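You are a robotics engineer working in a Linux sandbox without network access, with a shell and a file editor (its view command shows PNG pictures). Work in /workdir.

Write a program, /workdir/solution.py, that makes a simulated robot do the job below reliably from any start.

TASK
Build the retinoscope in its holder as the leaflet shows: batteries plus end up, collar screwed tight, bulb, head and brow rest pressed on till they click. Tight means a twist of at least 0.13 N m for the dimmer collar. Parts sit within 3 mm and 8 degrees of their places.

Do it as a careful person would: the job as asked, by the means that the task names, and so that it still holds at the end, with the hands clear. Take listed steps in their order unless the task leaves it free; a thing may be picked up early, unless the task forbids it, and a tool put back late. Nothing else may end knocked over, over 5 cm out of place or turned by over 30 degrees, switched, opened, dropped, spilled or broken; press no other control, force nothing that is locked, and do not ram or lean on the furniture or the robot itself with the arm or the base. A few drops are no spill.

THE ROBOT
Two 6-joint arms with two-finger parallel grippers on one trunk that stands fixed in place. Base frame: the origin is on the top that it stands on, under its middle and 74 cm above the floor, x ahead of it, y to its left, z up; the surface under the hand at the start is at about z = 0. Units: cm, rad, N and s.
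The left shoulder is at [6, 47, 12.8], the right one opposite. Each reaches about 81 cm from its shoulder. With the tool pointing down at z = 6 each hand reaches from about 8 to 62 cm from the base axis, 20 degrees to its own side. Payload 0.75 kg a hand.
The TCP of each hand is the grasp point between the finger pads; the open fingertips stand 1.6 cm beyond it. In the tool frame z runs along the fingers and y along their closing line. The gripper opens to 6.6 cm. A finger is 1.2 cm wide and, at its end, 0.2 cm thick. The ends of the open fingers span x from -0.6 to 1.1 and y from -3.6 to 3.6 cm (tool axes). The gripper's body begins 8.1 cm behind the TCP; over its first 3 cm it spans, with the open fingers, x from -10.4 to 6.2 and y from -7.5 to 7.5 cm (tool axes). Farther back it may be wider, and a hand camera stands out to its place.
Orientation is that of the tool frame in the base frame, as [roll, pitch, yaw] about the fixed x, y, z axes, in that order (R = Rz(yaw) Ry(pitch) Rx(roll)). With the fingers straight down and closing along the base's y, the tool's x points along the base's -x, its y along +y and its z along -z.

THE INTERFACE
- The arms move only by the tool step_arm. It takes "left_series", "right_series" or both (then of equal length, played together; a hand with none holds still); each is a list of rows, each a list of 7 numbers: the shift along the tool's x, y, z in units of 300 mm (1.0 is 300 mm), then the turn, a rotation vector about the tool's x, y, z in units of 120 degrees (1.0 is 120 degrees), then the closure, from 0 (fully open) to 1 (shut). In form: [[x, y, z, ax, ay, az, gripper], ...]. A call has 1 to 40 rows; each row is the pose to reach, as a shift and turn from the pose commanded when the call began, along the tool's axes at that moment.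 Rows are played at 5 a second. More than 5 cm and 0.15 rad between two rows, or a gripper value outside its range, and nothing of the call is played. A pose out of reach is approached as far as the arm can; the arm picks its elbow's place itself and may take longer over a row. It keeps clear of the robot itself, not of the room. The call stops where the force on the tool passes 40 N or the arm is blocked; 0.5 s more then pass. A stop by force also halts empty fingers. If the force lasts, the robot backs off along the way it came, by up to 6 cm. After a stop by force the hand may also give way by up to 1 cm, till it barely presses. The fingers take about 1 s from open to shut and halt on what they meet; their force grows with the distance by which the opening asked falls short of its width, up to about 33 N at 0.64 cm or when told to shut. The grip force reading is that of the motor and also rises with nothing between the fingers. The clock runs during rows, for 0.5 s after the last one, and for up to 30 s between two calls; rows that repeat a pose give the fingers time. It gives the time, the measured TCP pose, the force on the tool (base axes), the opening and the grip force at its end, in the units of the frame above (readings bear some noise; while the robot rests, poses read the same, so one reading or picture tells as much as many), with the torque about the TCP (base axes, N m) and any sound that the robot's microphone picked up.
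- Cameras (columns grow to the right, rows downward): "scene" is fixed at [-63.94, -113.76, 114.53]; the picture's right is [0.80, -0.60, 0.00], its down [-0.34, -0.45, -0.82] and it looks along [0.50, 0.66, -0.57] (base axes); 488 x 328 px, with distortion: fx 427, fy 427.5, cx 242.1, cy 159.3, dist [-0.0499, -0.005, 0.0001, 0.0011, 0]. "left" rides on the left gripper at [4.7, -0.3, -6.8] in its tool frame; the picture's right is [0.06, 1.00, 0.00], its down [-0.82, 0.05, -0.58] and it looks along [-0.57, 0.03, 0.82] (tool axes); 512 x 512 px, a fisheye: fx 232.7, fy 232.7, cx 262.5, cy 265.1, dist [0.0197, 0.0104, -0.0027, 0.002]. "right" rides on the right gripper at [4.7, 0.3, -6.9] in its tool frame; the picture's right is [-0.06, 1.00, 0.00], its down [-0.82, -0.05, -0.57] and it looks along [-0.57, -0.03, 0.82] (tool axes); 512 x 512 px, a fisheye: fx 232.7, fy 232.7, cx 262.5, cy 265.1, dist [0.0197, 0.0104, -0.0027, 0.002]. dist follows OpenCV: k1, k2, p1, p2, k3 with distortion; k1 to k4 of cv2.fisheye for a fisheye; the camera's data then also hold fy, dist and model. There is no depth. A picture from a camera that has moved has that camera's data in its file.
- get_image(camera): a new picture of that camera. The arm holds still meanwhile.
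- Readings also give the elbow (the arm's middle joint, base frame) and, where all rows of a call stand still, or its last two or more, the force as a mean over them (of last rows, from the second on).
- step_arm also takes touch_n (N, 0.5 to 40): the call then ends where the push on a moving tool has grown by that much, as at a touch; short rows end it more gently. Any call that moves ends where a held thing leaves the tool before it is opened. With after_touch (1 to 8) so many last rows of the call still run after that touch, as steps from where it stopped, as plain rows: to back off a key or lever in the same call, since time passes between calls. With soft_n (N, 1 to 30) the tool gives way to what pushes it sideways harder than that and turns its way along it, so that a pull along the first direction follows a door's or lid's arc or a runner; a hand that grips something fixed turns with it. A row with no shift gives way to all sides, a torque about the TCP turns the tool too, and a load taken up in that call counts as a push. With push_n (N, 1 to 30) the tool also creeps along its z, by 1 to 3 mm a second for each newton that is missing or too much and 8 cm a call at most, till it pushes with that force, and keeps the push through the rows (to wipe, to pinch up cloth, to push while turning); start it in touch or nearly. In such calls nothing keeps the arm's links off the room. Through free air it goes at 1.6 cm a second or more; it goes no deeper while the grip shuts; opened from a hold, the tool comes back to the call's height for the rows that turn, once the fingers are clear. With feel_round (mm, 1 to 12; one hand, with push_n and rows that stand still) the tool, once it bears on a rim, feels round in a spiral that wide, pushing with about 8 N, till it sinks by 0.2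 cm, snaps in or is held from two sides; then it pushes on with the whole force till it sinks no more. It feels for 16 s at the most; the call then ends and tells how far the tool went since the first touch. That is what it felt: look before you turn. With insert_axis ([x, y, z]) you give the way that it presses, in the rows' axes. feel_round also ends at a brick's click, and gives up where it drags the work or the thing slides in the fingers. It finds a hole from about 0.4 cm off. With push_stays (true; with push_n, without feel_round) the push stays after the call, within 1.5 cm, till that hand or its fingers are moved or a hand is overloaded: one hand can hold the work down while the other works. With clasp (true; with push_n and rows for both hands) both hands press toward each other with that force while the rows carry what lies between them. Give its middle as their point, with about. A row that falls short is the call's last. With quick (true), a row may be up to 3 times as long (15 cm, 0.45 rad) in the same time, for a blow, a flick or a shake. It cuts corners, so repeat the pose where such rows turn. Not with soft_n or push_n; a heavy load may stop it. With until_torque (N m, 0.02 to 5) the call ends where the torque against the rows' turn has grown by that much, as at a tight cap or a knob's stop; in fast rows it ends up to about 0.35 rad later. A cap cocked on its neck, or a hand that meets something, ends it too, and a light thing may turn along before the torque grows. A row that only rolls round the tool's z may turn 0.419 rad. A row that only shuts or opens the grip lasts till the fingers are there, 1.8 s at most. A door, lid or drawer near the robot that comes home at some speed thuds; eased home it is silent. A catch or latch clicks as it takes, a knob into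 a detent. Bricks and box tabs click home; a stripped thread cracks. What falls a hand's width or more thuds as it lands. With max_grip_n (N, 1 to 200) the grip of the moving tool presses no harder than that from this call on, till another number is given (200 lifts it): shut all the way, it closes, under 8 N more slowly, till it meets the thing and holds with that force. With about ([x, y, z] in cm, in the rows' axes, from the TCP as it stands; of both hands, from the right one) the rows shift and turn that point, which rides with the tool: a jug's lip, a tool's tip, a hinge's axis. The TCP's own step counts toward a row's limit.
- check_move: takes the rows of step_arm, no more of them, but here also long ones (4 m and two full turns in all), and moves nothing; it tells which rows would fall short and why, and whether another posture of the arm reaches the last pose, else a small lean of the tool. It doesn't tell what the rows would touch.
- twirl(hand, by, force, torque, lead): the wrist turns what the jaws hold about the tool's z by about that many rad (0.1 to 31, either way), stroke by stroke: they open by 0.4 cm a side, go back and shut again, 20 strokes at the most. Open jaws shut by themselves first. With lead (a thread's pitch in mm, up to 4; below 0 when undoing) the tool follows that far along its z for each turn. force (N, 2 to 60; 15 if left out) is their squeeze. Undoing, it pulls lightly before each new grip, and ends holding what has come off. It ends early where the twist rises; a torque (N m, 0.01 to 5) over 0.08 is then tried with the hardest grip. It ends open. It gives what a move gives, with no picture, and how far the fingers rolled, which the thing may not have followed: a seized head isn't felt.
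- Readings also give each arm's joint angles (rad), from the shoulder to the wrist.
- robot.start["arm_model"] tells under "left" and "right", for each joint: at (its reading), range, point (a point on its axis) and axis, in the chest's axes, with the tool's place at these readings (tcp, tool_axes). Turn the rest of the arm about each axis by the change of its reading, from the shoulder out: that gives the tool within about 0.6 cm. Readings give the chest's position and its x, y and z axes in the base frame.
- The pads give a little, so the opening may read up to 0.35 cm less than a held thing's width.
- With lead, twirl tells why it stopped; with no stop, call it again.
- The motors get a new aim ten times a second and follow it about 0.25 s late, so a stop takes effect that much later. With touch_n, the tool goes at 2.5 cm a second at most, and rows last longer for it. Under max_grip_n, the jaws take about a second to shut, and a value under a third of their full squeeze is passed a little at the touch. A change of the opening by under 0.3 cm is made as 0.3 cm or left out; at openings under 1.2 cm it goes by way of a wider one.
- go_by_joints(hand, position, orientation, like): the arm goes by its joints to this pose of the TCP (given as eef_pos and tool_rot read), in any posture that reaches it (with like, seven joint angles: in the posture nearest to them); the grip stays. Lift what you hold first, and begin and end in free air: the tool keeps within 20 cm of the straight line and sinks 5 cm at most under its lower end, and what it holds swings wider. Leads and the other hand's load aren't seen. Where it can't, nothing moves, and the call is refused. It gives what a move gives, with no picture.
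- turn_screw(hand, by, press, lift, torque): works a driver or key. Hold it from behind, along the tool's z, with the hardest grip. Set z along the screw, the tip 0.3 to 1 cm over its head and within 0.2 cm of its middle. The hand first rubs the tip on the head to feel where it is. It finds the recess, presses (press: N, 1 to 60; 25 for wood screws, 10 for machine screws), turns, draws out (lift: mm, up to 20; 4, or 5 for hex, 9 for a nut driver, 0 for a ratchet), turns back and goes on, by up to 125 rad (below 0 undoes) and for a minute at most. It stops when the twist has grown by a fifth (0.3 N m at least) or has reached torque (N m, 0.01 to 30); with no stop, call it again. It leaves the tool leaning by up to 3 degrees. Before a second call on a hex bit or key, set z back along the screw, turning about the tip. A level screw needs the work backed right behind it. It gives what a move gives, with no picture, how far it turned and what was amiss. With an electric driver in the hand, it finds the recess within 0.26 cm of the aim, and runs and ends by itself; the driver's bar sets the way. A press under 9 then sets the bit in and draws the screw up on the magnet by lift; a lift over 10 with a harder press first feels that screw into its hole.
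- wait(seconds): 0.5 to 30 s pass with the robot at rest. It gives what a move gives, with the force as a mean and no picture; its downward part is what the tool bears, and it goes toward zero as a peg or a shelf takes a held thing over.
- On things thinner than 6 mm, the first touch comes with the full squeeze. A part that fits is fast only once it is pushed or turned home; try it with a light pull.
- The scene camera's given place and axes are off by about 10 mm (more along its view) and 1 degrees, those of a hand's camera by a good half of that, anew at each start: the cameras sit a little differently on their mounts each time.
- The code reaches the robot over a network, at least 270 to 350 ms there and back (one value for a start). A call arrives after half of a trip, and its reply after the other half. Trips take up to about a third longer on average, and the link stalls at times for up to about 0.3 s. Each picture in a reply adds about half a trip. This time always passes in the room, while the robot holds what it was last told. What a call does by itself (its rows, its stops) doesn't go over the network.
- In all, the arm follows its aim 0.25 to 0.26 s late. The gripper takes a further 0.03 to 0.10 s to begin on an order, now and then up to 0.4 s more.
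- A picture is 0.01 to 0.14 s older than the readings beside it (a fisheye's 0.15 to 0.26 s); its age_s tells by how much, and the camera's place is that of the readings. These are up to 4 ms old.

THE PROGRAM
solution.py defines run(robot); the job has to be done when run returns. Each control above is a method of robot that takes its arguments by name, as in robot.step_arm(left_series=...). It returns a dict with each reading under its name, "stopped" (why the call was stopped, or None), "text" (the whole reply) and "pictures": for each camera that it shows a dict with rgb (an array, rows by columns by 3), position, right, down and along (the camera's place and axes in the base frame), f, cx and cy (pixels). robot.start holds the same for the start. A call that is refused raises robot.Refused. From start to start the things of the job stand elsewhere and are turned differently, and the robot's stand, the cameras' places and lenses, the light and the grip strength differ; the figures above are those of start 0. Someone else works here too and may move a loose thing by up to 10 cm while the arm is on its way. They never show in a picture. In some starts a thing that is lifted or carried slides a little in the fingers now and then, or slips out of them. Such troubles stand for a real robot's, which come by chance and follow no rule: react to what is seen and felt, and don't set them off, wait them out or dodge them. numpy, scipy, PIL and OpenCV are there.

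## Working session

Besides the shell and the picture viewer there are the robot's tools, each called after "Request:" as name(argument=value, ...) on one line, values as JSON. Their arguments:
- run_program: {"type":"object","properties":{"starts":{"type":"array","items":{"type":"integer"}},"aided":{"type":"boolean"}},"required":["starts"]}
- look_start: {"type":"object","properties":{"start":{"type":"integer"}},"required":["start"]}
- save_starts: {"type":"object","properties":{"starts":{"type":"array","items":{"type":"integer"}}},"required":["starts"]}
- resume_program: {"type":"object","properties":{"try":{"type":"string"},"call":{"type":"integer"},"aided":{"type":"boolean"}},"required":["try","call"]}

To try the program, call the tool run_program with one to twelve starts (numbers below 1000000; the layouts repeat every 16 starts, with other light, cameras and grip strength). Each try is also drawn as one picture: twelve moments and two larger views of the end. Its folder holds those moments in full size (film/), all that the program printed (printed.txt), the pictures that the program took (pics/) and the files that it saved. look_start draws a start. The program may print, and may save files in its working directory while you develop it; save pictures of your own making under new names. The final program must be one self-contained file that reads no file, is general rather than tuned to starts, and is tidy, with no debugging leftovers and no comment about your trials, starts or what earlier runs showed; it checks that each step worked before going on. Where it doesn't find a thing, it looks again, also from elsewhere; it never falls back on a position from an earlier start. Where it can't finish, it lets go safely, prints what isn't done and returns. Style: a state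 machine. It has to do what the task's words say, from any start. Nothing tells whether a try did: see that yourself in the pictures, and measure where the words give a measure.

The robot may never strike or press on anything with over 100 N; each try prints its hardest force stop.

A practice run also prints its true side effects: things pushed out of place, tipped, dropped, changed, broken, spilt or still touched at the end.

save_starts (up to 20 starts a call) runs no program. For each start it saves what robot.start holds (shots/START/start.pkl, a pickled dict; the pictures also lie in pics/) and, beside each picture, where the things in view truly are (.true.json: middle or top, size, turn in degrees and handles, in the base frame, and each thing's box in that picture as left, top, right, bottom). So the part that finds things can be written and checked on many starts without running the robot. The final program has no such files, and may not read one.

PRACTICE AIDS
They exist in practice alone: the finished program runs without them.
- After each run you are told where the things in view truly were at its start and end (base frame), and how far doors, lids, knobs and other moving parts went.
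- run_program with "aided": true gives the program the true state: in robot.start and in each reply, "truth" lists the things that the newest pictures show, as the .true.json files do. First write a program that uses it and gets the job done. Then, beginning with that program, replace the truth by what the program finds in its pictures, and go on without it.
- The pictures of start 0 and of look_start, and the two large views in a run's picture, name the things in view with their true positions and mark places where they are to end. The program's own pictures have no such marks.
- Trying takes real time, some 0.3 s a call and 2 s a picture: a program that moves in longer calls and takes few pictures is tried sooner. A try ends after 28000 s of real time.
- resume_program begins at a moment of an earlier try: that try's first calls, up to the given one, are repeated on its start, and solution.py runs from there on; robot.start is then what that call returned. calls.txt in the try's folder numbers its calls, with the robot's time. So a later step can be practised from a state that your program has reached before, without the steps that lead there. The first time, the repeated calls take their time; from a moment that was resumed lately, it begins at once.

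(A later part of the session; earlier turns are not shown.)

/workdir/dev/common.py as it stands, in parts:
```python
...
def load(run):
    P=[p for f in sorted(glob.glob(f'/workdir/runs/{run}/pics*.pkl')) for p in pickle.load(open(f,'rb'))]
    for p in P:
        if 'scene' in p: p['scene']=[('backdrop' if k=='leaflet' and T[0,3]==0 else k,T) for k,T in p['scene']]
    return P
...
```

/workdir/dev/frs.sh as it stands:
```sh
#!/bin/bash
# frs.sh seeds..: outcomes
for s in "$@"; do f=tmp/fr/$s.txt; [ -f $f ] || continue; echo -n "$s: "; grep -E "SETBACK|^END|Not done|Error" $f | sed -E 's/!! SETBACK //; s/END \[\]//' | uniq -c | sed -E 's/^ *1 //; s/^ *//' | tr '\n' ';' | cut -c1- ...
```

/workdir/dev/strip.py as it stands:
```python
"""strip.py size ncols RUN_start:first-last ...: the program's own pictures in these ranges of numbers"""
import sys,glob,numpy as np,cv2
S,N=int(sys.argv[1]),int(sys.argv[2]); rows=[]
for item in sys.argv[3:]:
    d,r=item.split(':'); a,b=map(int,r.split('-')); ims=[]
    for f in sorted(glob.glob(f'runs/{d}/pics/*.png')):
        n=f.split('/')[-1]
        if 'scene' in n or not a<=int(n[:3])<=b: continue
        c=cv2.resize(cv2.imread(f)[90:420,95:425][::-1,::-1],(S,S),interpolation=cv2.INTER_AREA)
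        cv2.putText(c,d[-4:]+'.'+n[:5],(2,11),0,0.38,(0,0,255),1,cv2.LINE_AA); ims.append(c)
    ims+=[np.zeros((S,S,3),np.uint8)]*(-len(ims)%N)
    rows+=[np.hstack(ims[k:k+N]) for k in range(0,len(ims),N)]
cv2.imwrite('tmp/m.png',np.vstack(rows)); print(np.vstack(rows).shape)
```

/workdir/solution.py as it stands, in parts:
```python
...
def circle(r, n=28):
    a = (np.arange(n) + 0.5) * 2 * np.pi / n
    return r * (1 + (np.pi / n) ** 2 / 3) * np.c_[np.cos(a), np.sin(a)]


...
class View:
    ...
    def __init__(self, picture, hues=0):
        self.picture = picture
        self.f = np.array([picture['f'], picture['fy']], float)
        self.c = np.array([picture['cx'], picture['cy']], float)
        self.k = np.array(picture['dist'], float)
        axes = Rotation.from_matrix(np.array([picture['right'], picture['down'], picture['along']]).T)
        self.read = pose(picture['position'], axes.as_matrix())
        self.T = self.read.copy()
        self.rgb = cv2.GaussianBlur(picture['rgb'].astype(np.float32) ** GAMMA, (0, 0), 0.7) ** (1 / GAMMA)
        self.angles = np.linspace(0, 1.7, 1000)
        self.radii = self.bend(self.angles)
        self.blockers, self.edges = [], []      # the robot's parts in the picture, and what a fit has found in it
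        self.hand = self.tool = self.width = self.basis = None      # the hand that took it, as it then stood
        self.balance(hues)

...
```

```bash
cd /workdir; for s in 20 21 25 27 29 30 40; do grep -o "collar \[[^|]*" tmp/fr/$s.txt | head -1 | tr '\n' ';'; done; echo; for s in 2 5 10 18 19; do grep -B7 -m1 "not seen between" tmp/fr/$s.txt | grep -E "leg|mv" | cut -c1-110; grep "  leg" tmp/fr/$s.txt | head -2 | tr '\n' ';'; echo; done; grep -n -A3 "'collar': \[" src/b_shapes.py | cut -c1-190; sed -n '/^def support/,/^def /p' src/c_sight.py
```

```text
collar [10 -15 2] y64 t179 ;collar [19 -19 2] y69 t179 ;collar [20 -24 2] y58 t179 ;collar [2 -21 2] y40 t179 ;collar [14 -15 2] y-120 t179 ;collar [19 -21 2] y157 t179 ;collar [3 -23 2] y-20 t179 ;
     mv 0.12/0.1 sup 0 0.01 handle [29.5 -13.8 6.9] y3 t90 /y32 t90 err [0.08 -0.12 0.05]
  leg r -175/49->119/-39 w3.2 c1.5 stage t89 [26 -9];  leg r 120/49->-178/-39 w3.2 c1.5 stage t0 [28 -3];
     mv 0.14/0.1 sup 0 0.01 handle [29.5 -13.8 6.9] y30 t90 /y-149 t90 err [0.09 -0.12 0.05]
  leg r 100/49->119/-39 w3.2 c1.5 stage t89 [26 -9];  leg r 120/49->136/-39 w3.2 c1.5 stage t0 [28 -3];
     mv 0.12/0.1 sup 0 0.01 handle [27.2 -9.1 7.0] y87 t89 /y68 t88 err [-0.08 0.14 0.07]
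  leg r -58/50->179/-39 w3.2 c1.9 stage t0 [28 -3];  leg l -59/0->138/0 w3.2 c0.1 final;
     mv 0.12/0.2 sup 0 0.01 handle [28.4 -2.8 7.1] y59 t89 /y78 t89 err [0.11 -0.05 0.03]
  leg r 82/49->149/-39 w3.2 c1.5 stage t89 [23 -0];  leg r 149/50->133/-39 w3.2 c1.5 stage t0 [28 -3];
     mv 0.13/0.1 sup 3 0.04 handle [18.5 -18.2 7.5] y-167 t91 /y35 t91 err [0.02 -0.12 0.06]
  leg r 94/49->146/-39 w3.2 c1.9 stage t0 [28 -3];  leg l 160/0->157/0 w3.2 c0.1 final;
186:    'collar': [Solid(disc(1.89, 0, 0.9), 'black'), Solid(disc(1.89, 0.9, 1.2), 'red'),
187-               Solid(np.vstack([disc(1.6, 1.2, 1.3), layer(circle(0.85), 1.45)]), 'chrome'),
188-               Solid(disc(0.85, 1.45, 3.0), 'chrome'), Solid(disc(1.6, -0.005, 0), 'red', exact=False)],
189-    'bulb': [Solid(disc(0.33, 0, 1.0), 'brass'), Solid(disc(0.58, 1.0, 2.4), 'brass'),
def support(groups):
    """The amount of edge that a fit found in place, and its share of what was looked for."""
    found, wanted = np.sum([g.agreement() for g in groups] + [(0, 1e-6)], axis=0)
    return found, found / wanted


def fingers_at(T, width):
```

```bash
cd /workdir; for i in $(seq 57); do [ -f /tmp/bash_jobs.1000/30094c0671c1/rc ] && break; sleep 10; done; ls tmp/fr | wc -l
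```

```text
51
```

```bash
cd /workdir; for i in $(seq 57); do [ -f /tmp/bash_jobs.1000/30094c0671c1/rc ] && break; sleep 10; done; ls tmp/fr | wc -l
```

```text
60
```

```bash
cd /workdir; for i in $(seq 57); do [ -f /tmp/bash_jobs.1000/30094c0671c1/rc ] && break; sleep 10; done; ls tmp/fr | wc -l; W=900 bash dev/frs.sh $(seq 40 64) | sed -E 's/head: its lens does not show;|head: it faces the wrong way;|handle: not seen between the fingers;|([0-9]+ )?collar: not seen on the table;//g' | grep -vE '^[0-9]+: RIGHT' | cut -c1-400
```

```text
64
```

```bash
cd /workdir; W=2000 bash dev/frs.sh $(seq 17 64) | grep -oE "RIGHT|WRONG|Not done|Error" | sort | uniq -c; cat src/*.py > solution.py; cp solution.py tmp/solution_039.py; diff tmp/solution_035.py solution.py | grep -c '^[<>]'; python3 -m pyflakes solution.py 2>&1 | head; grep -nE "open\(|pickle|truth|import os|\bstart [0-9]|run [0-9]|TODO|debug|trial[s ]" solution.py; grep -n "print(" solution.py; awk 'length>135' solution.py | wc -l
```

```text
     48 RIGHT
39
python3.13: No module named pyflakes
1884:        print(f'{self.kind}: {why}')
2149:                print(trouble)
2151:        print('Not done: ' + ', '.join(undone) if undone else 'The retinoscope is built.')
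0
```

Request:
run_program(starts=[1032,1033,1034,1035,1036,1037,1038,1039,1040,1041,1042,1043], aided=false)

```text
start 1032: the program ran to its end; ended at 1927 s after 767 calls; force stops 0; side effects: none; picture: runs/039_start1032/film.png
truly, at the start (base frame, cm): handle holder middle [21.6, 6.7, 1.7], turned -109.0 degrees; retinoscope handle middle [28.8, -0.5, 1.6], turned 156.0 degrees; battery middle [4.8, -23.4, 3.3], turned -180.0 degrees; battery middle [12.1, -28.3, 1.3], turned -180.0 degrees; focusing sleeve middle [11.3, -8.0, 2.3], turned -11.0 degrees; dimmer collar middle [16.2, -10.9, 2.3], turned 87.0 degrees; retinoscope bulb middle [5.9, -15.1, 1.4], turned -23.0 degrees; retinoscope head middle [17.9, -20.8, 2.0], turned 165.0 degrees; brow rest middle [9.5, -16.2, 1.5], turned 71.0 degrees; orange t-shirt middle [30.2, 48.7, 2.8], its own corners (two of the hem, then the upper outer ends) [[23.9, 50.5, 0.2], [26.8, 41.8, 0.2], [29.8, 39.1, 0.1], [25.8, 56.9, 0.1]], the middle of its top edge [40.2, 46.6, 0.2], 20% lying open; retinoscope board middle [14.2, -14.7, 1.4], turned -90.0 degrees
truly, at the end (base frame, cm): handle holder middle [22.8, 12.8, 1.7], turned -107.0 degrees; retinoscope handle middle [22.8, 12.9, 6.6], turned 71.0 degrees; focusing sleeve middle [22.8, 12.9, 14.0], turned -111.0 degrees; dimmer collar middle [22.8, 12.9, 12.6], turned 93.0 degrees; retinoscope head middle [22.8, 12.9, 17.6], turned -107.0 degrees; brow rest middle [22.8, 12.9, 21.3], turned -107.0 degrees; orange t-shirt middle [30.2, 48.7, 2.8], its own corners (two of the hem, then the upper outer ends) [[23.9, 50.5, 0.2], [26.8, 41.8, 0.2], [29.8, 39.1, 0.1], [25.8, 56.9, 0.1]], the middle of its top edge [40.2,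 46.6, 0.2], 20% lying open; retinoscope board middle [14.2, -14.7, 1.4], turned -90.0 degrees; retinoscope leaflet middle [51.9, -0.3, 13.3], turned -83.0 degrees
handle: something else has been moved
handle: not seen between the fingers
handle: it does not go in
The retinoscope is built.

start 1033: the program ran to its end; ended at 1428 s after 574 calls; force stops 0; side effects: none; picture: runs/039_start1033/film.png
truly, at the start (base frame, cm): handle holder middle [20.1, 12.7, 1.7], turned 51.0 degrees; retinoscope handle middle [20.2, -8.7, 6.2], turned -90.0 degrees; battery middle [14.2, -14.7, 3.3], turned -90.0 degrees; battery middle [7.1, -13.2, 3.3], turned -113.0 degrees; focusing sleeve middle [14.2, -8.7, 2.3], turned -90.0 degrees; dimmer collar middle [3.8, -20.8, 2.0], turned -176.0 degrees; retinoscope head middle [10.6, -19.8, 2.0], turned -177.0 degrees; brow rest middle [20.1, -25.8, 0.9], turned -1.0 degrees; retinoscope leaflet middle [55.4, -6.3, 13.3], turned -75.0 degrees; retinoscope board middle [14.2, -14.7, 1.4], turned -90.0 degrees
truly, at the end (base frame, cm): handle holder middle [20.1, 12.7, 1.7], turned 50.0 degrees; retinoscope handle middle [20.1, 12.7, 6.6], turned 169.0 degrees; focusing sleeve middle [20.1, 12.7, 14.0], turned -41.0 degrees; dimmer collar middle [20.1, 12.7, 12.6], turned 80.0 degrees; retinoscope head middle [20.1, 12.7, 17.6], turned 48.0 degrees; brow rest middle [20.1, 12.7, 21.3], turned 50.0 degrees; orange t-shirt middle [30.2, 48.7, 2.8], its own corners (two of the hem, then the upper outer ends) [[23.9, 50.5, 0.2], [26.8, 41.8, 0.2], [29.8, 39.1, 0.1], [25.8, 56.9, 0.1]], the middle of its top edge [40.2, 46.6, 0.2], 20% lying open; retinoscope board middle [14.2, -14.7, 1.4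], turned -90.0 degrees; retinoscope leaflet middle [55.4, -6.3, 13.3], turned -75.0 degrees
battery: stopped in row 12 (left hand): the held thing left the tool; the commanded pose is now the measured one
The retinoscope is built.

start 1034: the program ran to its end; ended at 1265 s after 517 calls; force stops 0; side effects: none; picture: runs/039_start1034/film.png
truly, at the start (base frame, cm): handle holder middle [20.8, 4.0, 1.7], turned -95.0 degrees; retinoscope handle middle [19.6, -8.6, 6.2], turned -90.0 degrees; battery middle [5.6, -12.2, 3.3], turned 159.0 degrees; battery middle [13.6, -20.6, 3.3], turned -50.0 degrees; focusing sleeve middle [13.6, -8.6, 2.3], turned -90.0 degrees; dimmer collar middle [19.6, -14.6, 2.3], turned -90.0 degrees; retinoscope bulb middle [9.7, -9.5, 1.4], turned 23.0 degrees; retinoscope head middle [19.6, -20.6, 4.2], turned -90.0 degrees; brow rest middle [5.4, -23.2, 1.5], turned -163.0 degrees; orange t-shirt middle [30.2, 48.7, 2.8], its own corners (two of the hem, then the upper outer ends) [[23.9, 50.5, 0.2], [26.7, 41.8, 0.2], [29.8, 39.1, 0.1], [25.8, 56.9, 0.1]], the middle of its top edge [40.1, 46.6, 0.2], 20% lying open; retinoscope leaflet middle [50.5, 6.2, 13.3], turned -108.0 degrees; retinoscope board middle [13.6, -14.6, 1.4], turned -90.0 degrees
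truly, at the end (base frame, cm): handle holder middle [20.7, 3.9, 1.7], turned -95.0 degrees; retinoscope handle middle [20.7, 4.0, 6.6], turned -96.0 degrees; focusing sleeve middle [20.7, 4.0, 14.0], turned -178.0 degrees; dimmer collar middle [20.7, 4.0, 12.6], turned -51.0 degrees; retinoscope head middle [20.7, 4.0, 17.6], turned -94.0 degrees; brow rest middle [20.7, 4.0, 21.3], turned -94.0 degrees; orange t-shirt middle [30.2, 48.7, 2.8], its own corners (two of the hem, then the upper outer ends) [[23.9, 50.5, 0.2], [26.7, 41.8, 0.2], [29.8, 39.1, 0.1], [25.8, 56.9, 0.1]], the middle of its top edge [40.1, 46.6, 0.2], 20% lying open; retinoscope board middle [13.6, -14.6, 1.4], turned -90.0 degrees; retinoscope leaflet middle [50.5, 6.2, 13.3], turned -108.0 degrees
The retinoscope is built.

start 1035: the program ran to its end; ended at 1435 s after 598 calls; force stops 0; side effects: none; picture: runs/039_start1035/film.png
truly, at the start (base frame, cm): handle holder middle [21.7, 9.3, 1.7], turned -60.0 degrees; retinoscope handle middle [21.4, -7.9, 6.2], turned -92.0 degrees; battery middle [19.8, -13.1, 3.3], turned -98.0 degrees; battery middle [1.7, -20.2, 1.3], turned 89.0 degrees; focusing sleeve middle [15.4, -7.8, 2.3], turned -92.0 degrees; dimmer collar middle [8.8, -12.6, 2.3], turned 66.0 degrees; retinoscope bulb middle [14.6, -15.9, 1.4], turned 81.0 degrees; retinoscope head middle [21.1, -19.9, 4.2], turned -92.0 degrees; brow rest middle [12.7, -23.6, 1.4], turned 31.0 degrees; retinoscope leaflet middle [52.8, -2.5, 13.3], turned -81.0 degrees; retinoscope board middle [15.3, -13.8, 1.4], turned -92.0 degrees
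truly, at the end (base frame, cm): handle holder middle [21.7, 9.3, 1.7], turned -60.0 degrees; retinoscope handle middle [21.7, 9.2, 6.6], turned -1.0 degrees; focusing sleeve middle [21.7, 9.2, 14.0], turned 7.0 degrees; dimmer collar middle [21.7, 9.2, 12.6], turned -180.0 degrees; retinoscope head middle [21.7, 9.2, 17.6], turned -59.0 degrees; brow rest middle [21.7, 9.2, 21.3], turned -59.0 degrees; orange t-shirt middle [30.2, 48.7, 2.8], its own corners (two of the hem, then the upper outer ends) [[23.9, 50.5, 0.2], [26.8, 41.8, 0.2], [29.8, 39.1, 0.1], [25.8, 56.9, 0.1]], the middle of its top edge [40.2, 46.6, 0.2], 20% lying open; retinoscope board middle [15.3, -13.7, 1.4], turned -92.0 degrees; retinoscope leaflet middle [52.8, -2.5, 13.3], turned -81.0 degrees
handle: not seen between the fingers
The retinoscope is built.

start 1036: the program ran to its end; ended at 1328 s after 549 calls; force stops 0; side effects: none; picture: runs/039_start1036/film.png
truly, at the start (base frame, cm): handle holder middle [15.7, -2.5, 1.7], turned 42.0 degrees; retinoscope handle middle [7.5, -23.2, 6.2], turned 37.0 degrees; battery middle [12.9, -23.6, 3.3], turned -86.0 degrees; battery middle [10.3, -30.3, 3.3], turned -167.0 degrees; focusing sleeve middle [12.5, -17.6, 2.3], turned -86.0 degrees; dimmer collar middle [18.9, -23.2, 2.3], turned -86.0 degrees; retinoscope bulb middle [16.2, -19.0, 1.5], turned -141.0 degrees; retinoscope head middle [19.3, -29.1, 4.2], turned -86.0 degrees; brow rest middle [5.5, -31.2, 1.5], turned -90.0 degrees; orange t-shirt middle [30.2, 38.7, 2.8], its own corners (two of the hem, then the upper outer ends) [[23.9, 40.5, 0.2], [26.8, 31.8, 0.2], [29.8, 29.1, 0.1], [25.8, 46.9, 0.1]], the middle of its top edge [40.2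, 36.6, 0.2], 20% lying open; retinoscope board middle [12.9, -23.6, 1.4], turned -86.0 degrees; retinoscope leaflet middle [56.7, -11.5, 13.3], turned -83.0 degrees
truly, at the end (base frame, cm): handle holder middle [15.7, -2.5, 1.7], turned 42.0 degrees; retinoscope handle middle [15.7, -2.5, 6.6], turned 160.0 degrees; focusing sleeve middle [15.6, -2.5, 14.0], turned -47.0 degrees; dimmer collar middle [15.7, -2.5, 12.6], turned -36.0 degrees; retinoscope head middle [15.7, -2.5, 17.6], turned 43.0 degrees; brow rest middle [15.7, -2.5, 21.3], turned 43.0 degrees; orange t-shirt middle [30.2, 38.7, 2.8], its own corners (two of the hem, then the upper outer ends) [[23.9, 40.5, 0.2], [26.8, 31.8, 0.2], [29.8, 29.1, 0.1], [25.8, 46.9, 0.1]], the middle of its top edge [40.2, 36.6, 0.2], 20% lying open; retinoscope board middle [12.9, -23.6, 1.4], turned -86.0 degrees; retinoscope leaflet middle [56.7, -11.5, 13.3], turned -83.0 degrees
The retinoscope is built.

start 1037: the program ran to its end; ended at 1358 s after 566 calls; force stops 0; side effects: none; picture: runs/039_start1037/film.png
truly, at the start (base frame, cm): handle holder middle [19.2, 5.6, 1.7], turned 48.0 degrees; retinoscope handle middle [20.2, -8.7, 6.2], turned -90.0 degrees; battery middle [14.2, -14.7, 3.3], turned -90.0 degrees; battery middle [9.3, -11.3, 3.3], turned 27.0 degrees; focusing sleeve middle [14.2, -8.7, 2.3], turned -90.0 degrees; dimmer collar middle [20.2, -14.7, 2.3], turned -90.0 degrees; retinoscope bulb middle [10.5, -24.0, 1.4], turned 82.0 degrees; retinoscope head middle [3.1, -23.3, 1.2], turned 13.0 degrees; brow rest middle [8.2, -16.9, 1.5], turned 176.0 degrees; orange t-shirt middle [30.2, 48.7, 2.8], its own corners (two of the hem, then the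 upper outer ends) [[23.9, 50.5, 0.2], [26.8, 41.8, 0.2], [29.8, 39.1, 0.1], [25.8, 56.9, 0.1]], the middle of its top edge [40.2, 46.6, 0.2], 20% lying open
truly, at the end (base frame, cm): handle holder middle [19.2, 5.6, 1.7], turned 48.0 degrees; retinoscope handle middle [19.2, 5.6, 6.6], turned -11.0 degrees; focusing sleeve middle [19.3, 5.6, 14.0], turned 78.0 degrees; dimmer collar middle [19.2, 5.6, 12.6], turned -124.0 degrees; retinoscope head middle [19.2, 5.6, 17.6], turned 46.0 degrees; brow rest middle [19.2, 5.6, 21.3], turned 48.0 degrees; orange t-shirt middle [30.2, 48.7, 2.8], its own corners (two of the hem, then the upper outer ends) [[23.9, 50.5, 0.2], [26.8, 41.8, 0.2], [29.8, 39.1, 0.1], [25.8, 56.9, 0.1]], the middle of its top edge [40.2, 46.6, 0.2], 20% lying open; retinoscope board middle [14.2, -14.7, 1.4], turned -90.0 degrees; retinoscope leaflet middle [48.3, 0.4, 13.3], turned -76.0 degrees
battery: something else has been moved
The retinoscope is built.

start 1038: the program ran to its end; ended at 1230 s after 525 calls; force stops 0; side effects: none; picture: runs/039_start1038/film.png
truly, at the start (base frame, cm): handle holder middle [21.9, 7.7, 1.7], turned 95.0 degrees; retinoscope handle middle [19.9, -7.8, 6.2], turned -88.0 degrees; battery middle [14.1, -14.0, 3.3], turned -88.0 degrees; battery middle [9.3, -10.8, 3.3], turned 138.0 degrees; focusing sleeve middle [13.9, -8.0, 2.3], turned -88.0 degrees; dimmer collar middle [21.5, -13.3, 2.3], turned -92.0 degrees; retinoscope head middle [20.3, -19.8, 4.2], turned -88.0 degrees; brow rest middle [8.3, -19.7, 1.8], turned -88.0 degrees; orange t-shirt middle [30.2, 48.7, 2.8], its own corners (two of the hem, then the upper outer ends) [[23.9, 50.5, 0.2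], [26.7, 41.8, 0.2], [29.8, 39.1, 0.1], [25.8, 56.9, 0.1]], the middle of its top edge [40.1, 46.6, 0.2], 20% lying open
truly, at the end (base frame, cm): handle holder middle [21.9, 7.7, 1.7], turned 95.0 degrees; retinoscope handle middle [21.9, 7.7, 6.6], turned 33.0 degrees; focusing sleeve middle [21.9, 7.7, 14.0], turned 173.0 degrees; dimmer collar middle [21.9, 7.7, 12.6], turned 0.0 degrees; retinoscope head middle [21.9, 7.7, 17.6], turned 96.0 degrees; brow rest middle [21.9, 7.7, 21.3], turned 96.0 degrees; orange t-shirt middle [30.2, 48.7, 2.8], its own corners (two of the hem, then the upper outer ends) [[23.9, 50.5, 0.2], [26.7, 41.8, 0.2], [29.8, 39.1, 0.1], [25.8, 56.9, 0.1]], the middle of its top edge [40.1, 46.6, 0.2], 20% lying open; retinoscope board middle [14.1, -14.1, 1.4], turned -88.0 degrees; retinoscope leaflet middle [54.2, 2.7, 13.3], turned -87.0 degrees
handle: not seen between the fingers
The retinoscope is built.

start 1039: the program ran to its end; ended at 1401 s after 580 calls; force stops 0; side effects: none; picture: runs/039_start1039/film.png
truly, at the start (base frame, cm): handle holder middle [18.7, 10.5, 1.7], turned 132.0 degrees; retinoscope handle middle [20.5, -8.5, 6.2], turned -93.0 degrees; battery middle [14.2, -14.2, 3.3], turned -93.0 degrees; battery middle [5.3, -12.9, 3.3], turned -146.0 degrees; focusing sleeve middle [20.5, -22.8, 2.3], turned 98.0 degrees; dimmer collar middle [20.1, -16.6, 2.3], turned -93.0 degrees; retinoscope bulb middle [16.2, -23.9, 1.4], turned -13.0 degrees; retinoscope head middle [10.9, -19.9, 2.0], turned 164.0 degrees; brow rest middle [4.9, -21.5, 1.5], turned 16.0 degrees; orange t-shirt middle [30.2, 48.7, 2.8], its own corners (two of the hem, then the upper outer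 ends) [[23.9, 50.5, 0.2], [26.7, 41.8, 0.2], [29.8, 39.1, 0.1], [25.8, 56.9, 0.1]], the middle of its top edge [40.1, 46.6, 0.2], 20% lying open; retinoscope board middle [14.2, -14.2, 1.4], turned -93.0 degrees
truly, at the end (base frame, cm): handle holder middle [18.7, 10.5, 1.7], turned 131.0 degrees; retinoscope handle middle [18.8, 10.5, 6.6], turned 131.0 degrees; focusing sleeve middle [18.8, 10.5, 14.0], turned 58.0 degrees; dimmer collar middle [18.8, 10.5, 12.6], turned -40.0 degrees; retinoscope head middle [18.8, 10.5, 17.6], turned 135.0 degrees; brow rest middle [18.8, 10.5, 21.3], turned 135.0 degrees; orange t-shirt middle [30.2, 48.7, 2.8], its own corners (two of the hem, then the upper outer ends) [[23.9, 50.5, 0.2], [26.7, 41.8, 0.2], [29.8, 39.1, 0.1], [25.8, 56.9, 0.1]], the middle of its top edge [40.1, 46.6, 0.2], 20% lying open; retinoscope board middle [14.2, -14.2, 1.4], turned -93.0 degrees
collar: something else has been moved
The retinoscope is built.

start 1040: the program ran to its end; ended at 1518 s after 652 calls; force stops 0; side effects: none; picture: runs/039_start1040/film.png
truly, at the start (base frame, cm): handle holder middle [18.4, 5.3, 1.7], turned 9.0 degrees; retinoscope handle middle [23.5, -0.1, 2.7], turned -25.0 degrees; battery middle [14.2, -14.7, 3.3], turned -90.0 degrees; battery middle [19.8, -15.7, 3.3], turned -172.0 degrees; focusing sleeve middle [1.9, -12.9, 1.3], turned 97.0 degrees; dimmer collar middle [19.7, -23.9, 2.3], turned -102.0 degrees; retinoscope bulb middle [18.4, -19.3, 1.4], turned 88.0 degrees; retinoscope head middle [9.6, -13.0, 2.0], turned -168.0 degrees; brow rest middle [7.1, -18.2, 1.5], turned 14.0 degrees; orange t-shirt middle [30.2, 48.7, 2.8], its own corners (two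 of the hem, then the upper outer ends) [[23.9, 50.5, 0.2], [26.7, 41.8, 0.2], [29.8, 39.1, 0.1], [25.8, 56.9, 0.1]], the middle of its top edge [40.1, 46.6, 0.2], 20% lying open
truly, at the end (base frame, cm): handle holder middle [18.4, 5.3, 1.7], turned 9.0 degrees; retinoscope handle middle [18.4, 5.3, 6.6], turned -111.0 degrees; focusing sleeve middle [18.4, 5.3, 14.0], turned 37.0 degrees; dimmer collar middle [18.4, 5.3, 12.6], turned -76.0 degrees; retinoscope head middle [18.4, 5.3, 17.6], turned 9.0 degrees; brow rest middle [18.4, 5.3, 21.3], turned 9.0 degrees; orange t-shirt middle [30.2, 48.7, 2.8], its own corners (two of the hem, then the upper outer ends) [[23.9, 50.5, 0.2], [26.7, 41.8, 0.2], [29.8, 39.1, 0.1], [25.8, 56.9, 0.1]], the middle of its top edge [40.1, 46.6, 0.2], 20% lying open; retinoscope board middle [14.2, -14.7, 1.4], turned -90.0 degrees; retinoscope leaflet middle [51.5, -7.3, 13.3], turned -85.0 degrees
battery: stopped in row 7 (right hand): the held thing left the tool; the commanded pose is now the measured one
The retinoscope is built.

start 1041: the program ran to its end; ended at 1665 s after 727 calls; force stops 0; side effects: none; picture: runs/039_start1041/film.png
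truly, at the start (base frame, cm): handle holder middle [16.7, 8.8, 1.7], turned 31.0 degrees; retinoscope handle middle [6.1, -19.0, 6.2], turned -113.0 degrees; battery middle [21.1, -23.6, 3.3], turned 159.0 degrees; battery middle [8.4, -27.4, 1.3], turned 178.0 degrees; focusing sleeve middle [17.7, -16.5, 2.3], turned -172.0 degrees; dimmer collar middle [5.2, -24.7, 1.9], turned 97.0 degrees; retinoscope bulb middle [10.7, -12.6, 1.4], turned -96.0 degrees; retinoscope head middle [5.5, -12.9, 2.0], turned 66.0 degrees; brow rest middle [12.7, -19.4, 1.5], turned -133.0 degrees; orange t-shirt middle [30.2, 48.7, 2.8], its own corners (two of the hem, then the upper outer ends) [[23.9, 50.5, 0.2], [26.7, 41.8, 0.2], [29.8, 39.1, 0.1], [25.8, 56.9, 0.1]], the middle of its top edge [40.1, 46.6, 0.2], 20% lying open; retinoscope board middle [14.6, -14.6, 1.4], turned -89.0 degrees
truly, at the end (base frame, cm): handle holder middle [16.7, 8.8, 1.7], turned 31.0 degrees; retinoscope handle middle [16.7, 8.8, 6.6], turned -90.0 degrees; focusing sleeve middle [16.7, 8.8, 14.0], turned 78.0 degrees; dimmer collar middle [16.7, 8.8, 12.6], turned -45.0 degrees; retinoscope head middle [16.7, 8.8, 17.6], turned 29.0 degrees; brow rest middle [16.7, 8.8, 21.3], turned 28.0 degrees; orange t-shirt middle [30.2, 48.7, 2.8], its own corners (two of the hem, then the upper outer ends) [[23.9, 50.5, 0.2], [26.7, 41.8, 0.2], [29.8, 39.1, 0.1], [25.8, 56.9, 0.1]], the middle of its top edge [40.1, 46.6, 0.2], 20% lying open; retinoscope board middle [14.6, -14.6, 1.4], turned -89.0 degrees
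The retinoscope is built.

start 1042: the program ran to its end; ended at 1538 s after 660 calls; force stops 0; side effects: none; picture: runs/039_start1042/film.png
truly, at the start (base frame, cm): handle holder middle [20.8, 8.4, 1.7], turned 75.0 degrees; retinoscope handle middle [19.8, -10.2, 6.2], turned -93.0 degrees; battery middle [7.7, -15.1, 3.3], turned 25.0 degrees; battery middle [13.3, -21.9, 3.3], turned -53.0 degrees; focusing sleeve middle [14.0, -12.2, 2.3], turned 133.0 degrees; dimmer collar middle [19.5, -16.2, 2.3], turned -93.0 degrees; retinoscope bulb middle [7.8, -9.6, 2.5], turned -93.0 degrees; retinoscope head middle [19.6, -24.4, 2.0], turned 108.0 degrees; brow rest middle [6.7, -23.5, 1.5], turned -1.0 degrees; orange t-shirt middle [30.2, 48.7, 2.8], its own corners (two of the hem, then the upper outer ends) [[23.9, 50.5, 0.2], [26.7, 41.8, 0.2], [29.8, 39.1, 0.1], [25.8, 56.9, 0.1]], the middle of its top edge [40.1, 46.6, 0.2], 20% lying open; retinoscope board middle [13.5, -15.9, 1.4], turned -93.0 degrees
truly, at the end (base frame, cm): handle holder middle [20.8, 8.4, 1.7], turned 75.0 degrees; retinoscope handle middle [20.8, 8.4, 6.6], turned -44.0 degrees; focusing sleeve middle [20.8, 8.4, 14.0], turned 47.0 degrees; dimmer collar middle [20.8, 8.4, 12.6], turned -64.0 degrees; retinoscope head middle [20.8, 8.4, 17.6], turned 75.0 degrees; brow rest middle [20.8, 8.4, 21.3], turned 77.0 degrees; orange t-shirt middle [30.2, 48.7, 2.8], its own corners (two of the hem, then the upper outer ends) [[23.9, 50.5, 0.2], [26.7, 41.8, 0.2], [29.8, 39.1, 0.1], [25.8, 56.9, 0.1]], the middle of its top edge [40.1, 46.6, 0.2], 20% lying open; retinoscope board middle [13.5, -15.9, 1.4], turned -92.0 degrees; retinoscope leaflet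 middle [55.3, 1.8, 13.3], turned -90.0 degrees
bulb: not held as it should be
head: not where it was
head: seen at another place
The retinoscope is built.

start 1043: the program ran to its end; ended at 1356 s after 588 calls; force stops 0; side effects: none; picture: runs/039_start1043/film.png
truly, at the start (base frame, cm): handle holder middle [15.2, 1.3, 1.7], turned -160.0 degrees; retinoscope handle middle [18.5, -13.0, 6.2], turned -90.0 degrees; battery middle [5.6, -19.3, 3.3], turned 145.0 degrees; battery middle [12.6, -25.1, 3.3], turned -50.0 degrees; focusing sleeve middle [12.5, -19.1, 2.3], turned 90.0 degrees; dimmer collar middle [18.5, -19.0, 2.3], turned -90.0 degrees; retinoscope bulb middle [10.6, -15.7, 1.4], turned -134.0 degrees; retinoscope head middle [18.6, -25.0, 4.2], turned -90.0 degrees; brow rest middle [6.6, -24.6, 1.8], turned -90.0 degrees; orange t-shirt middle [30.2, 43.7, 2.8], its own corners (two of the hem, then the upper outer ends) [[23.9, 45.5, 0.2], [26.8, 36.8, 0.2], [29.8, 34.1, 0.1], [25.8, 51.9, 0.1]], the middle of its top edge [40.2, 41.6, 0.2], 20% lying open; retinoscope leaflet middle [54.1, -5.3, 13.3], turned -86.0 degrees
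truly, at the end (base frame, cm): handle holder middle [15.2, 1.2, 1.7], turned -163.0 degrees; retinoscope handle middle [15.2, 1.2, 6.6], turned -166.0 degrees; focusing sleeve middle [15.2, 1.2, 14.0], turned -70.0 degrees; dimmer collar middle [15.2, 1.2, 12.6], turned 129.0 degrees; retinoscope head middle [15.2, 1.2, 17.6], turned -160.0 degrees; brow rest middle [15.2, 1.2, 21.3], turned -163.0 degrees; orange t-shirt middle [30.2, 43.7, 2.8], its own corners (two of the hem, then the upper outer ends) [[23.9, 45.5, 0.2], [26.8, 36.8, 0.2], [29.8, 34.1, 0.1], [25.8, 51.9, 0.1]], the middle of its top edge [40.2, 41.6, 0.2], 20% lying open; retinoscope board middle [12.5, -19.2, 1.4], turned -90.0 degrees; retinoscope leaflet middle [54.1, -5.3, 13.3], turned -86.0 degrees
The retinoscope is built.
```

```bash
cd /workdir; cat > dev/track.py <<'EOF'
"""track.py RUN_start first last x,y x,y: mark two table spots (red: first, green: second) in the program's pictures, with the fingertips' place"""
import sys,glob,json,numpy as np,cv2
d,a,b=sys.argv[1],int(sys.argv[2]),int(sys.argv[3]); spots=[np.r_[eval(s),3.4] for s in sys.argv[4:]]; ims=[]; S=215
for f in sorted(glob.glob(f'runs/{d}/pics/*.json')):
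    n=f.split('/')[-1]
    if 'scene' in n or not a<=int(n[:3])<=b: continue
    j=json.load(open(f)); R=np.array([j['right'],j['down'],j['along']]); im=cv2.imread(f[:-4]+'png')
    for p,c in zip(spots,((0,0,255),(0,255,0))):
        v=R@(p-j['position']); t=np.arctan2(np.hypot(*v[:2]),v[2]); u=v[:2]/np.hypot(*v[:2])*t*(1+0.02*t*t)*j['f']+[j['cx'],j['cy']]
        cv2.circle(im,tuple(int(x) for x in u),6,c,-1)
    c=cv2.resize(im[::-1,::-1],(S,S),interpolation=cv2.INTER_AREA); cv2.putText(c,n[:5]+' cam '+str(np.round(j['position']).astype(int)),(2,11),0,0.38,(0,255,255),1,cv2.LINE_AA); ims.append(c)
ims+=[np.zeros((S,S,3),np.uint8)]*(-len(ims)%6); cv2.imwrite('tmp/m.png',np.vstack([np.hstack(ims[k:k+6]) for k in range(0,len(ims),6)]))
EOF
python3 dev/track.py 039_start1032 1 60 21.6,6.7 22.8,12.8
```

```text
(no output)
```

View /workdir/tmp/m.png

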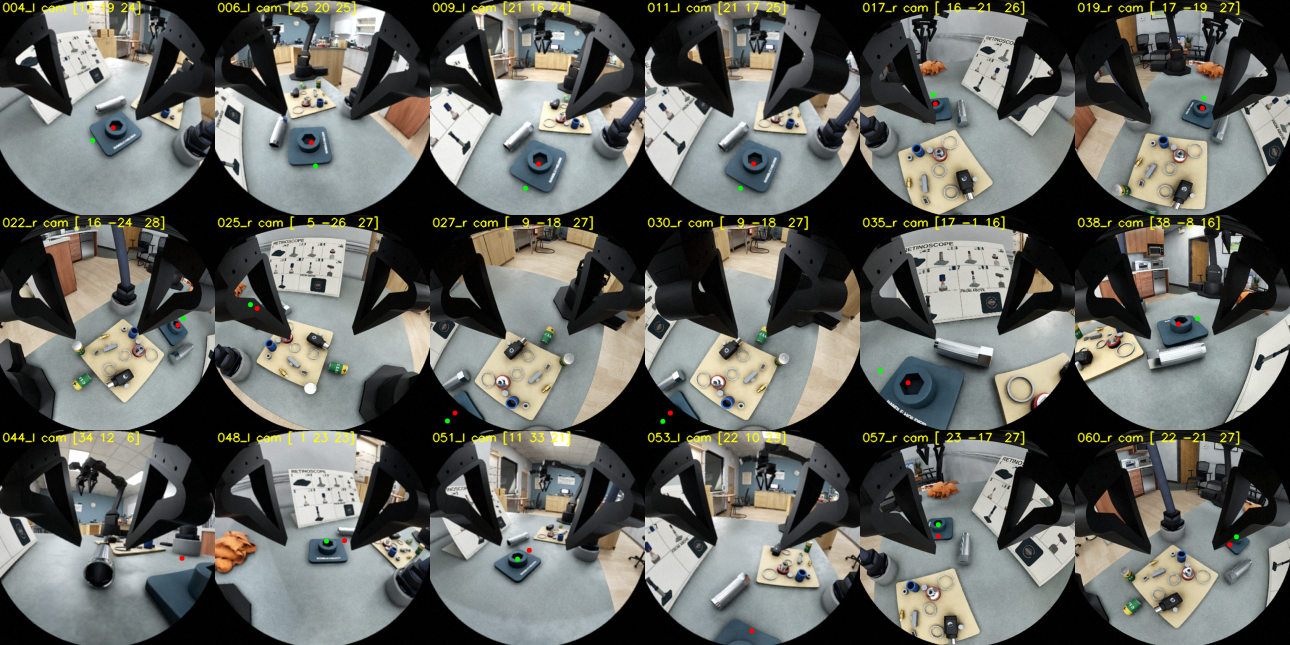

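```bash
cd /workdir; python dev/sheet.py 039 "1032:22.8,12.8 1033:20.1,12.7 1034:20.7,4.0 1035:21.7,9.3 1036:15.7,-2.5 1037:19.2,5.6 1038:21.9,7.7 1039:18.7,10.5 1040:18.4,5.3 1041:16.7,8.8 1042:20.8,8.4 1043:15.2,1.3" 105 12
```

```text
(no output)
```

View /workdir/tmp/m.png

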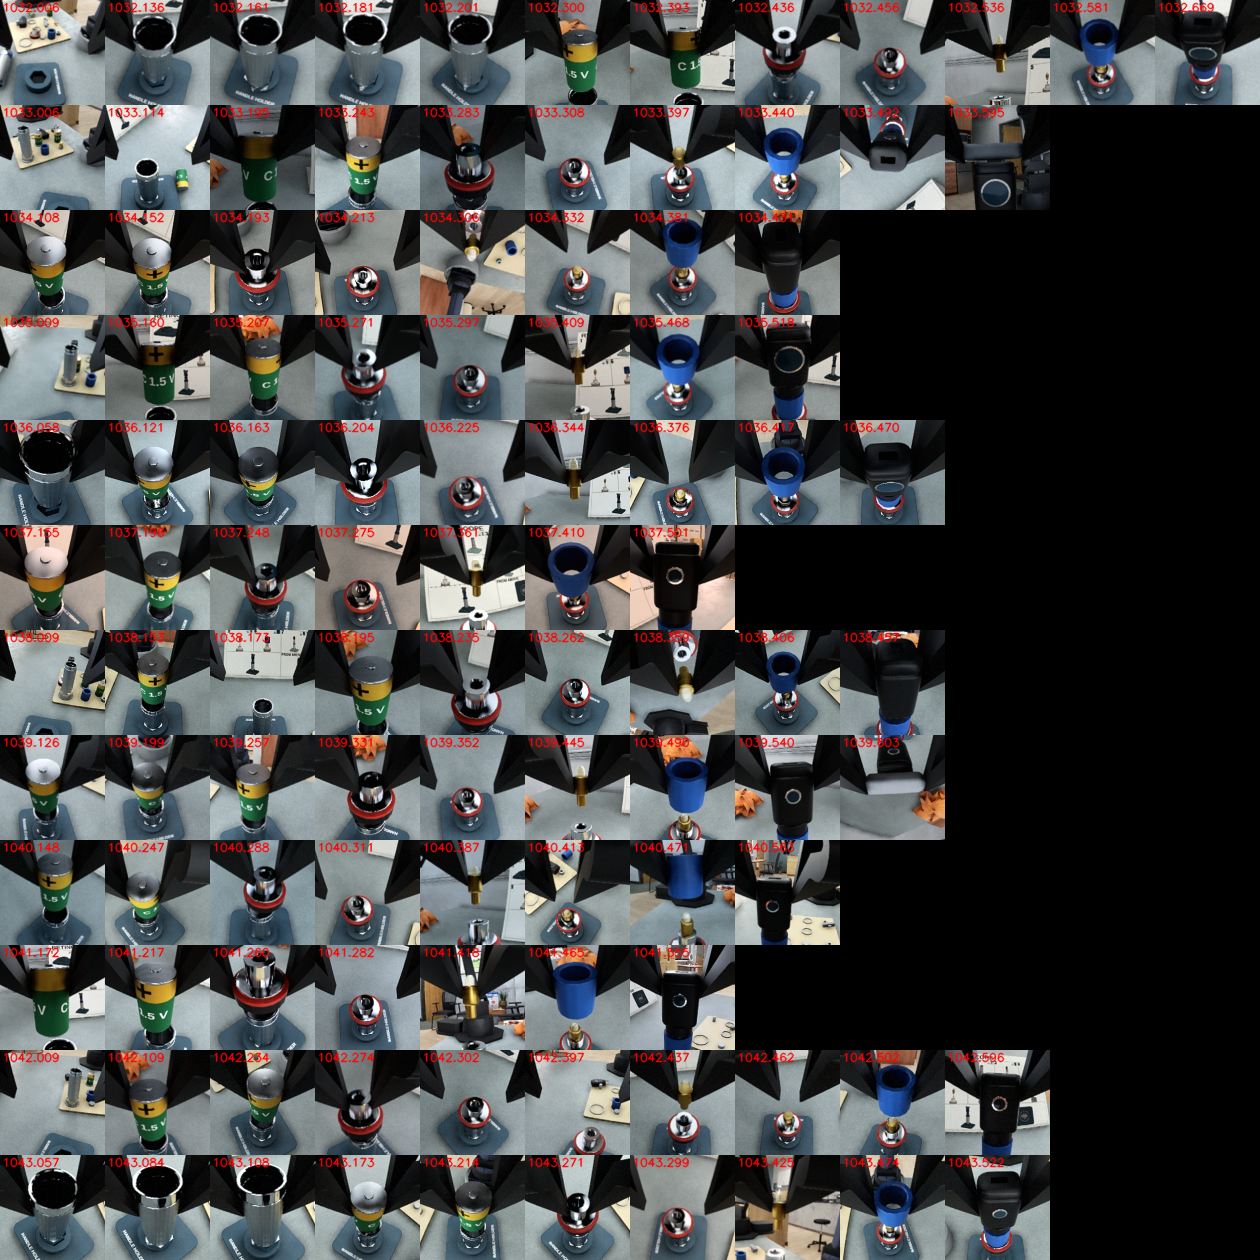

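```bash
cd /workdir; python dev/strip.py 105 12 039_start1039:120-285 039_start1040:168-205 039_start1042:360-400 039_start1035:42-75 039_start1038:42-75
```

```text
(735, 1260, 3)
```

View /workdir/tmp/m.png

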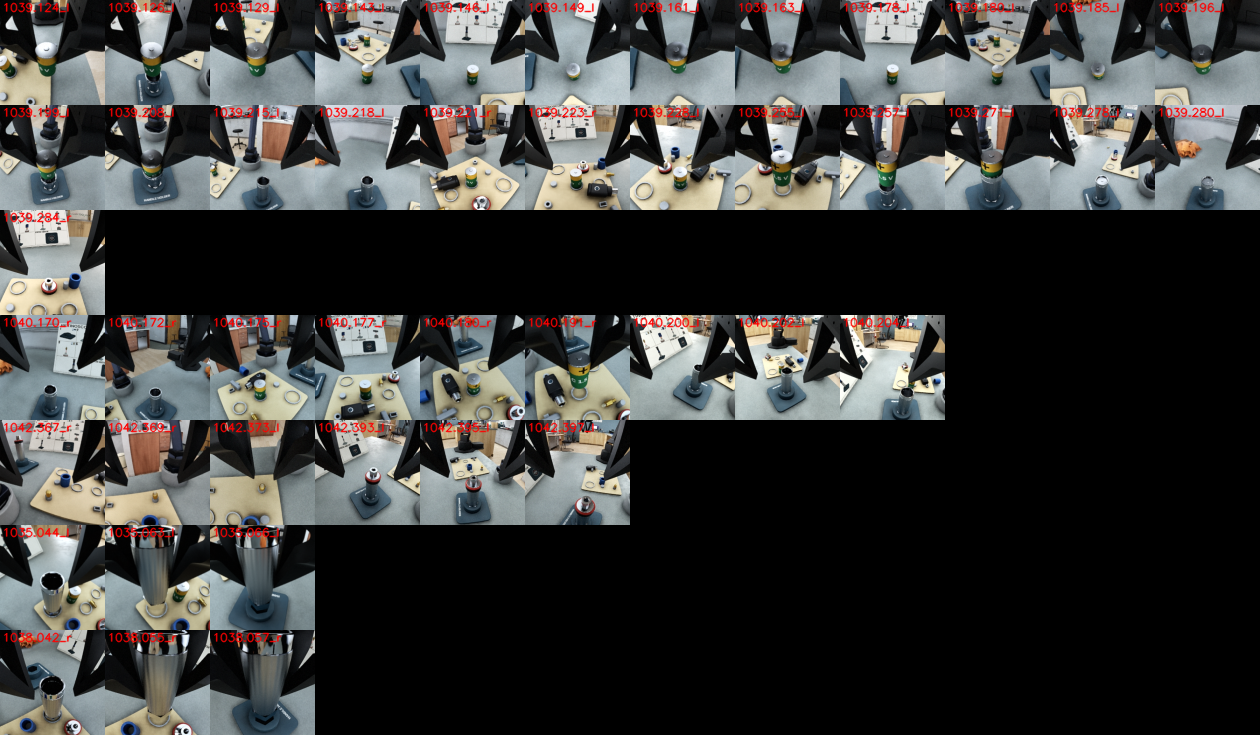

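```bash
cd /workdir; cmp solution.py runs/039_start1043/solution.py && cmp solution.py tmp/solution_039.py && echo "solution.py is the file tried in run 039"; grep -nE "^(import|from) " solution.py; grep -c "The retinoscope is built." runs/039_start*/printed.txt | grep -c ":1"; pgrep -af "dev/"
```

```text
solution.py is the file tried in run 039
8:import itertools
10:import cv2
11:import numpy as np
12:from scipy.spatial import ConvexHull
13:from scipy.spatial.transform import Rotation
12
1121 bash /dev/fd/3
11193 bash /dev/fd/3
11194 bash /dev/fd/3
```

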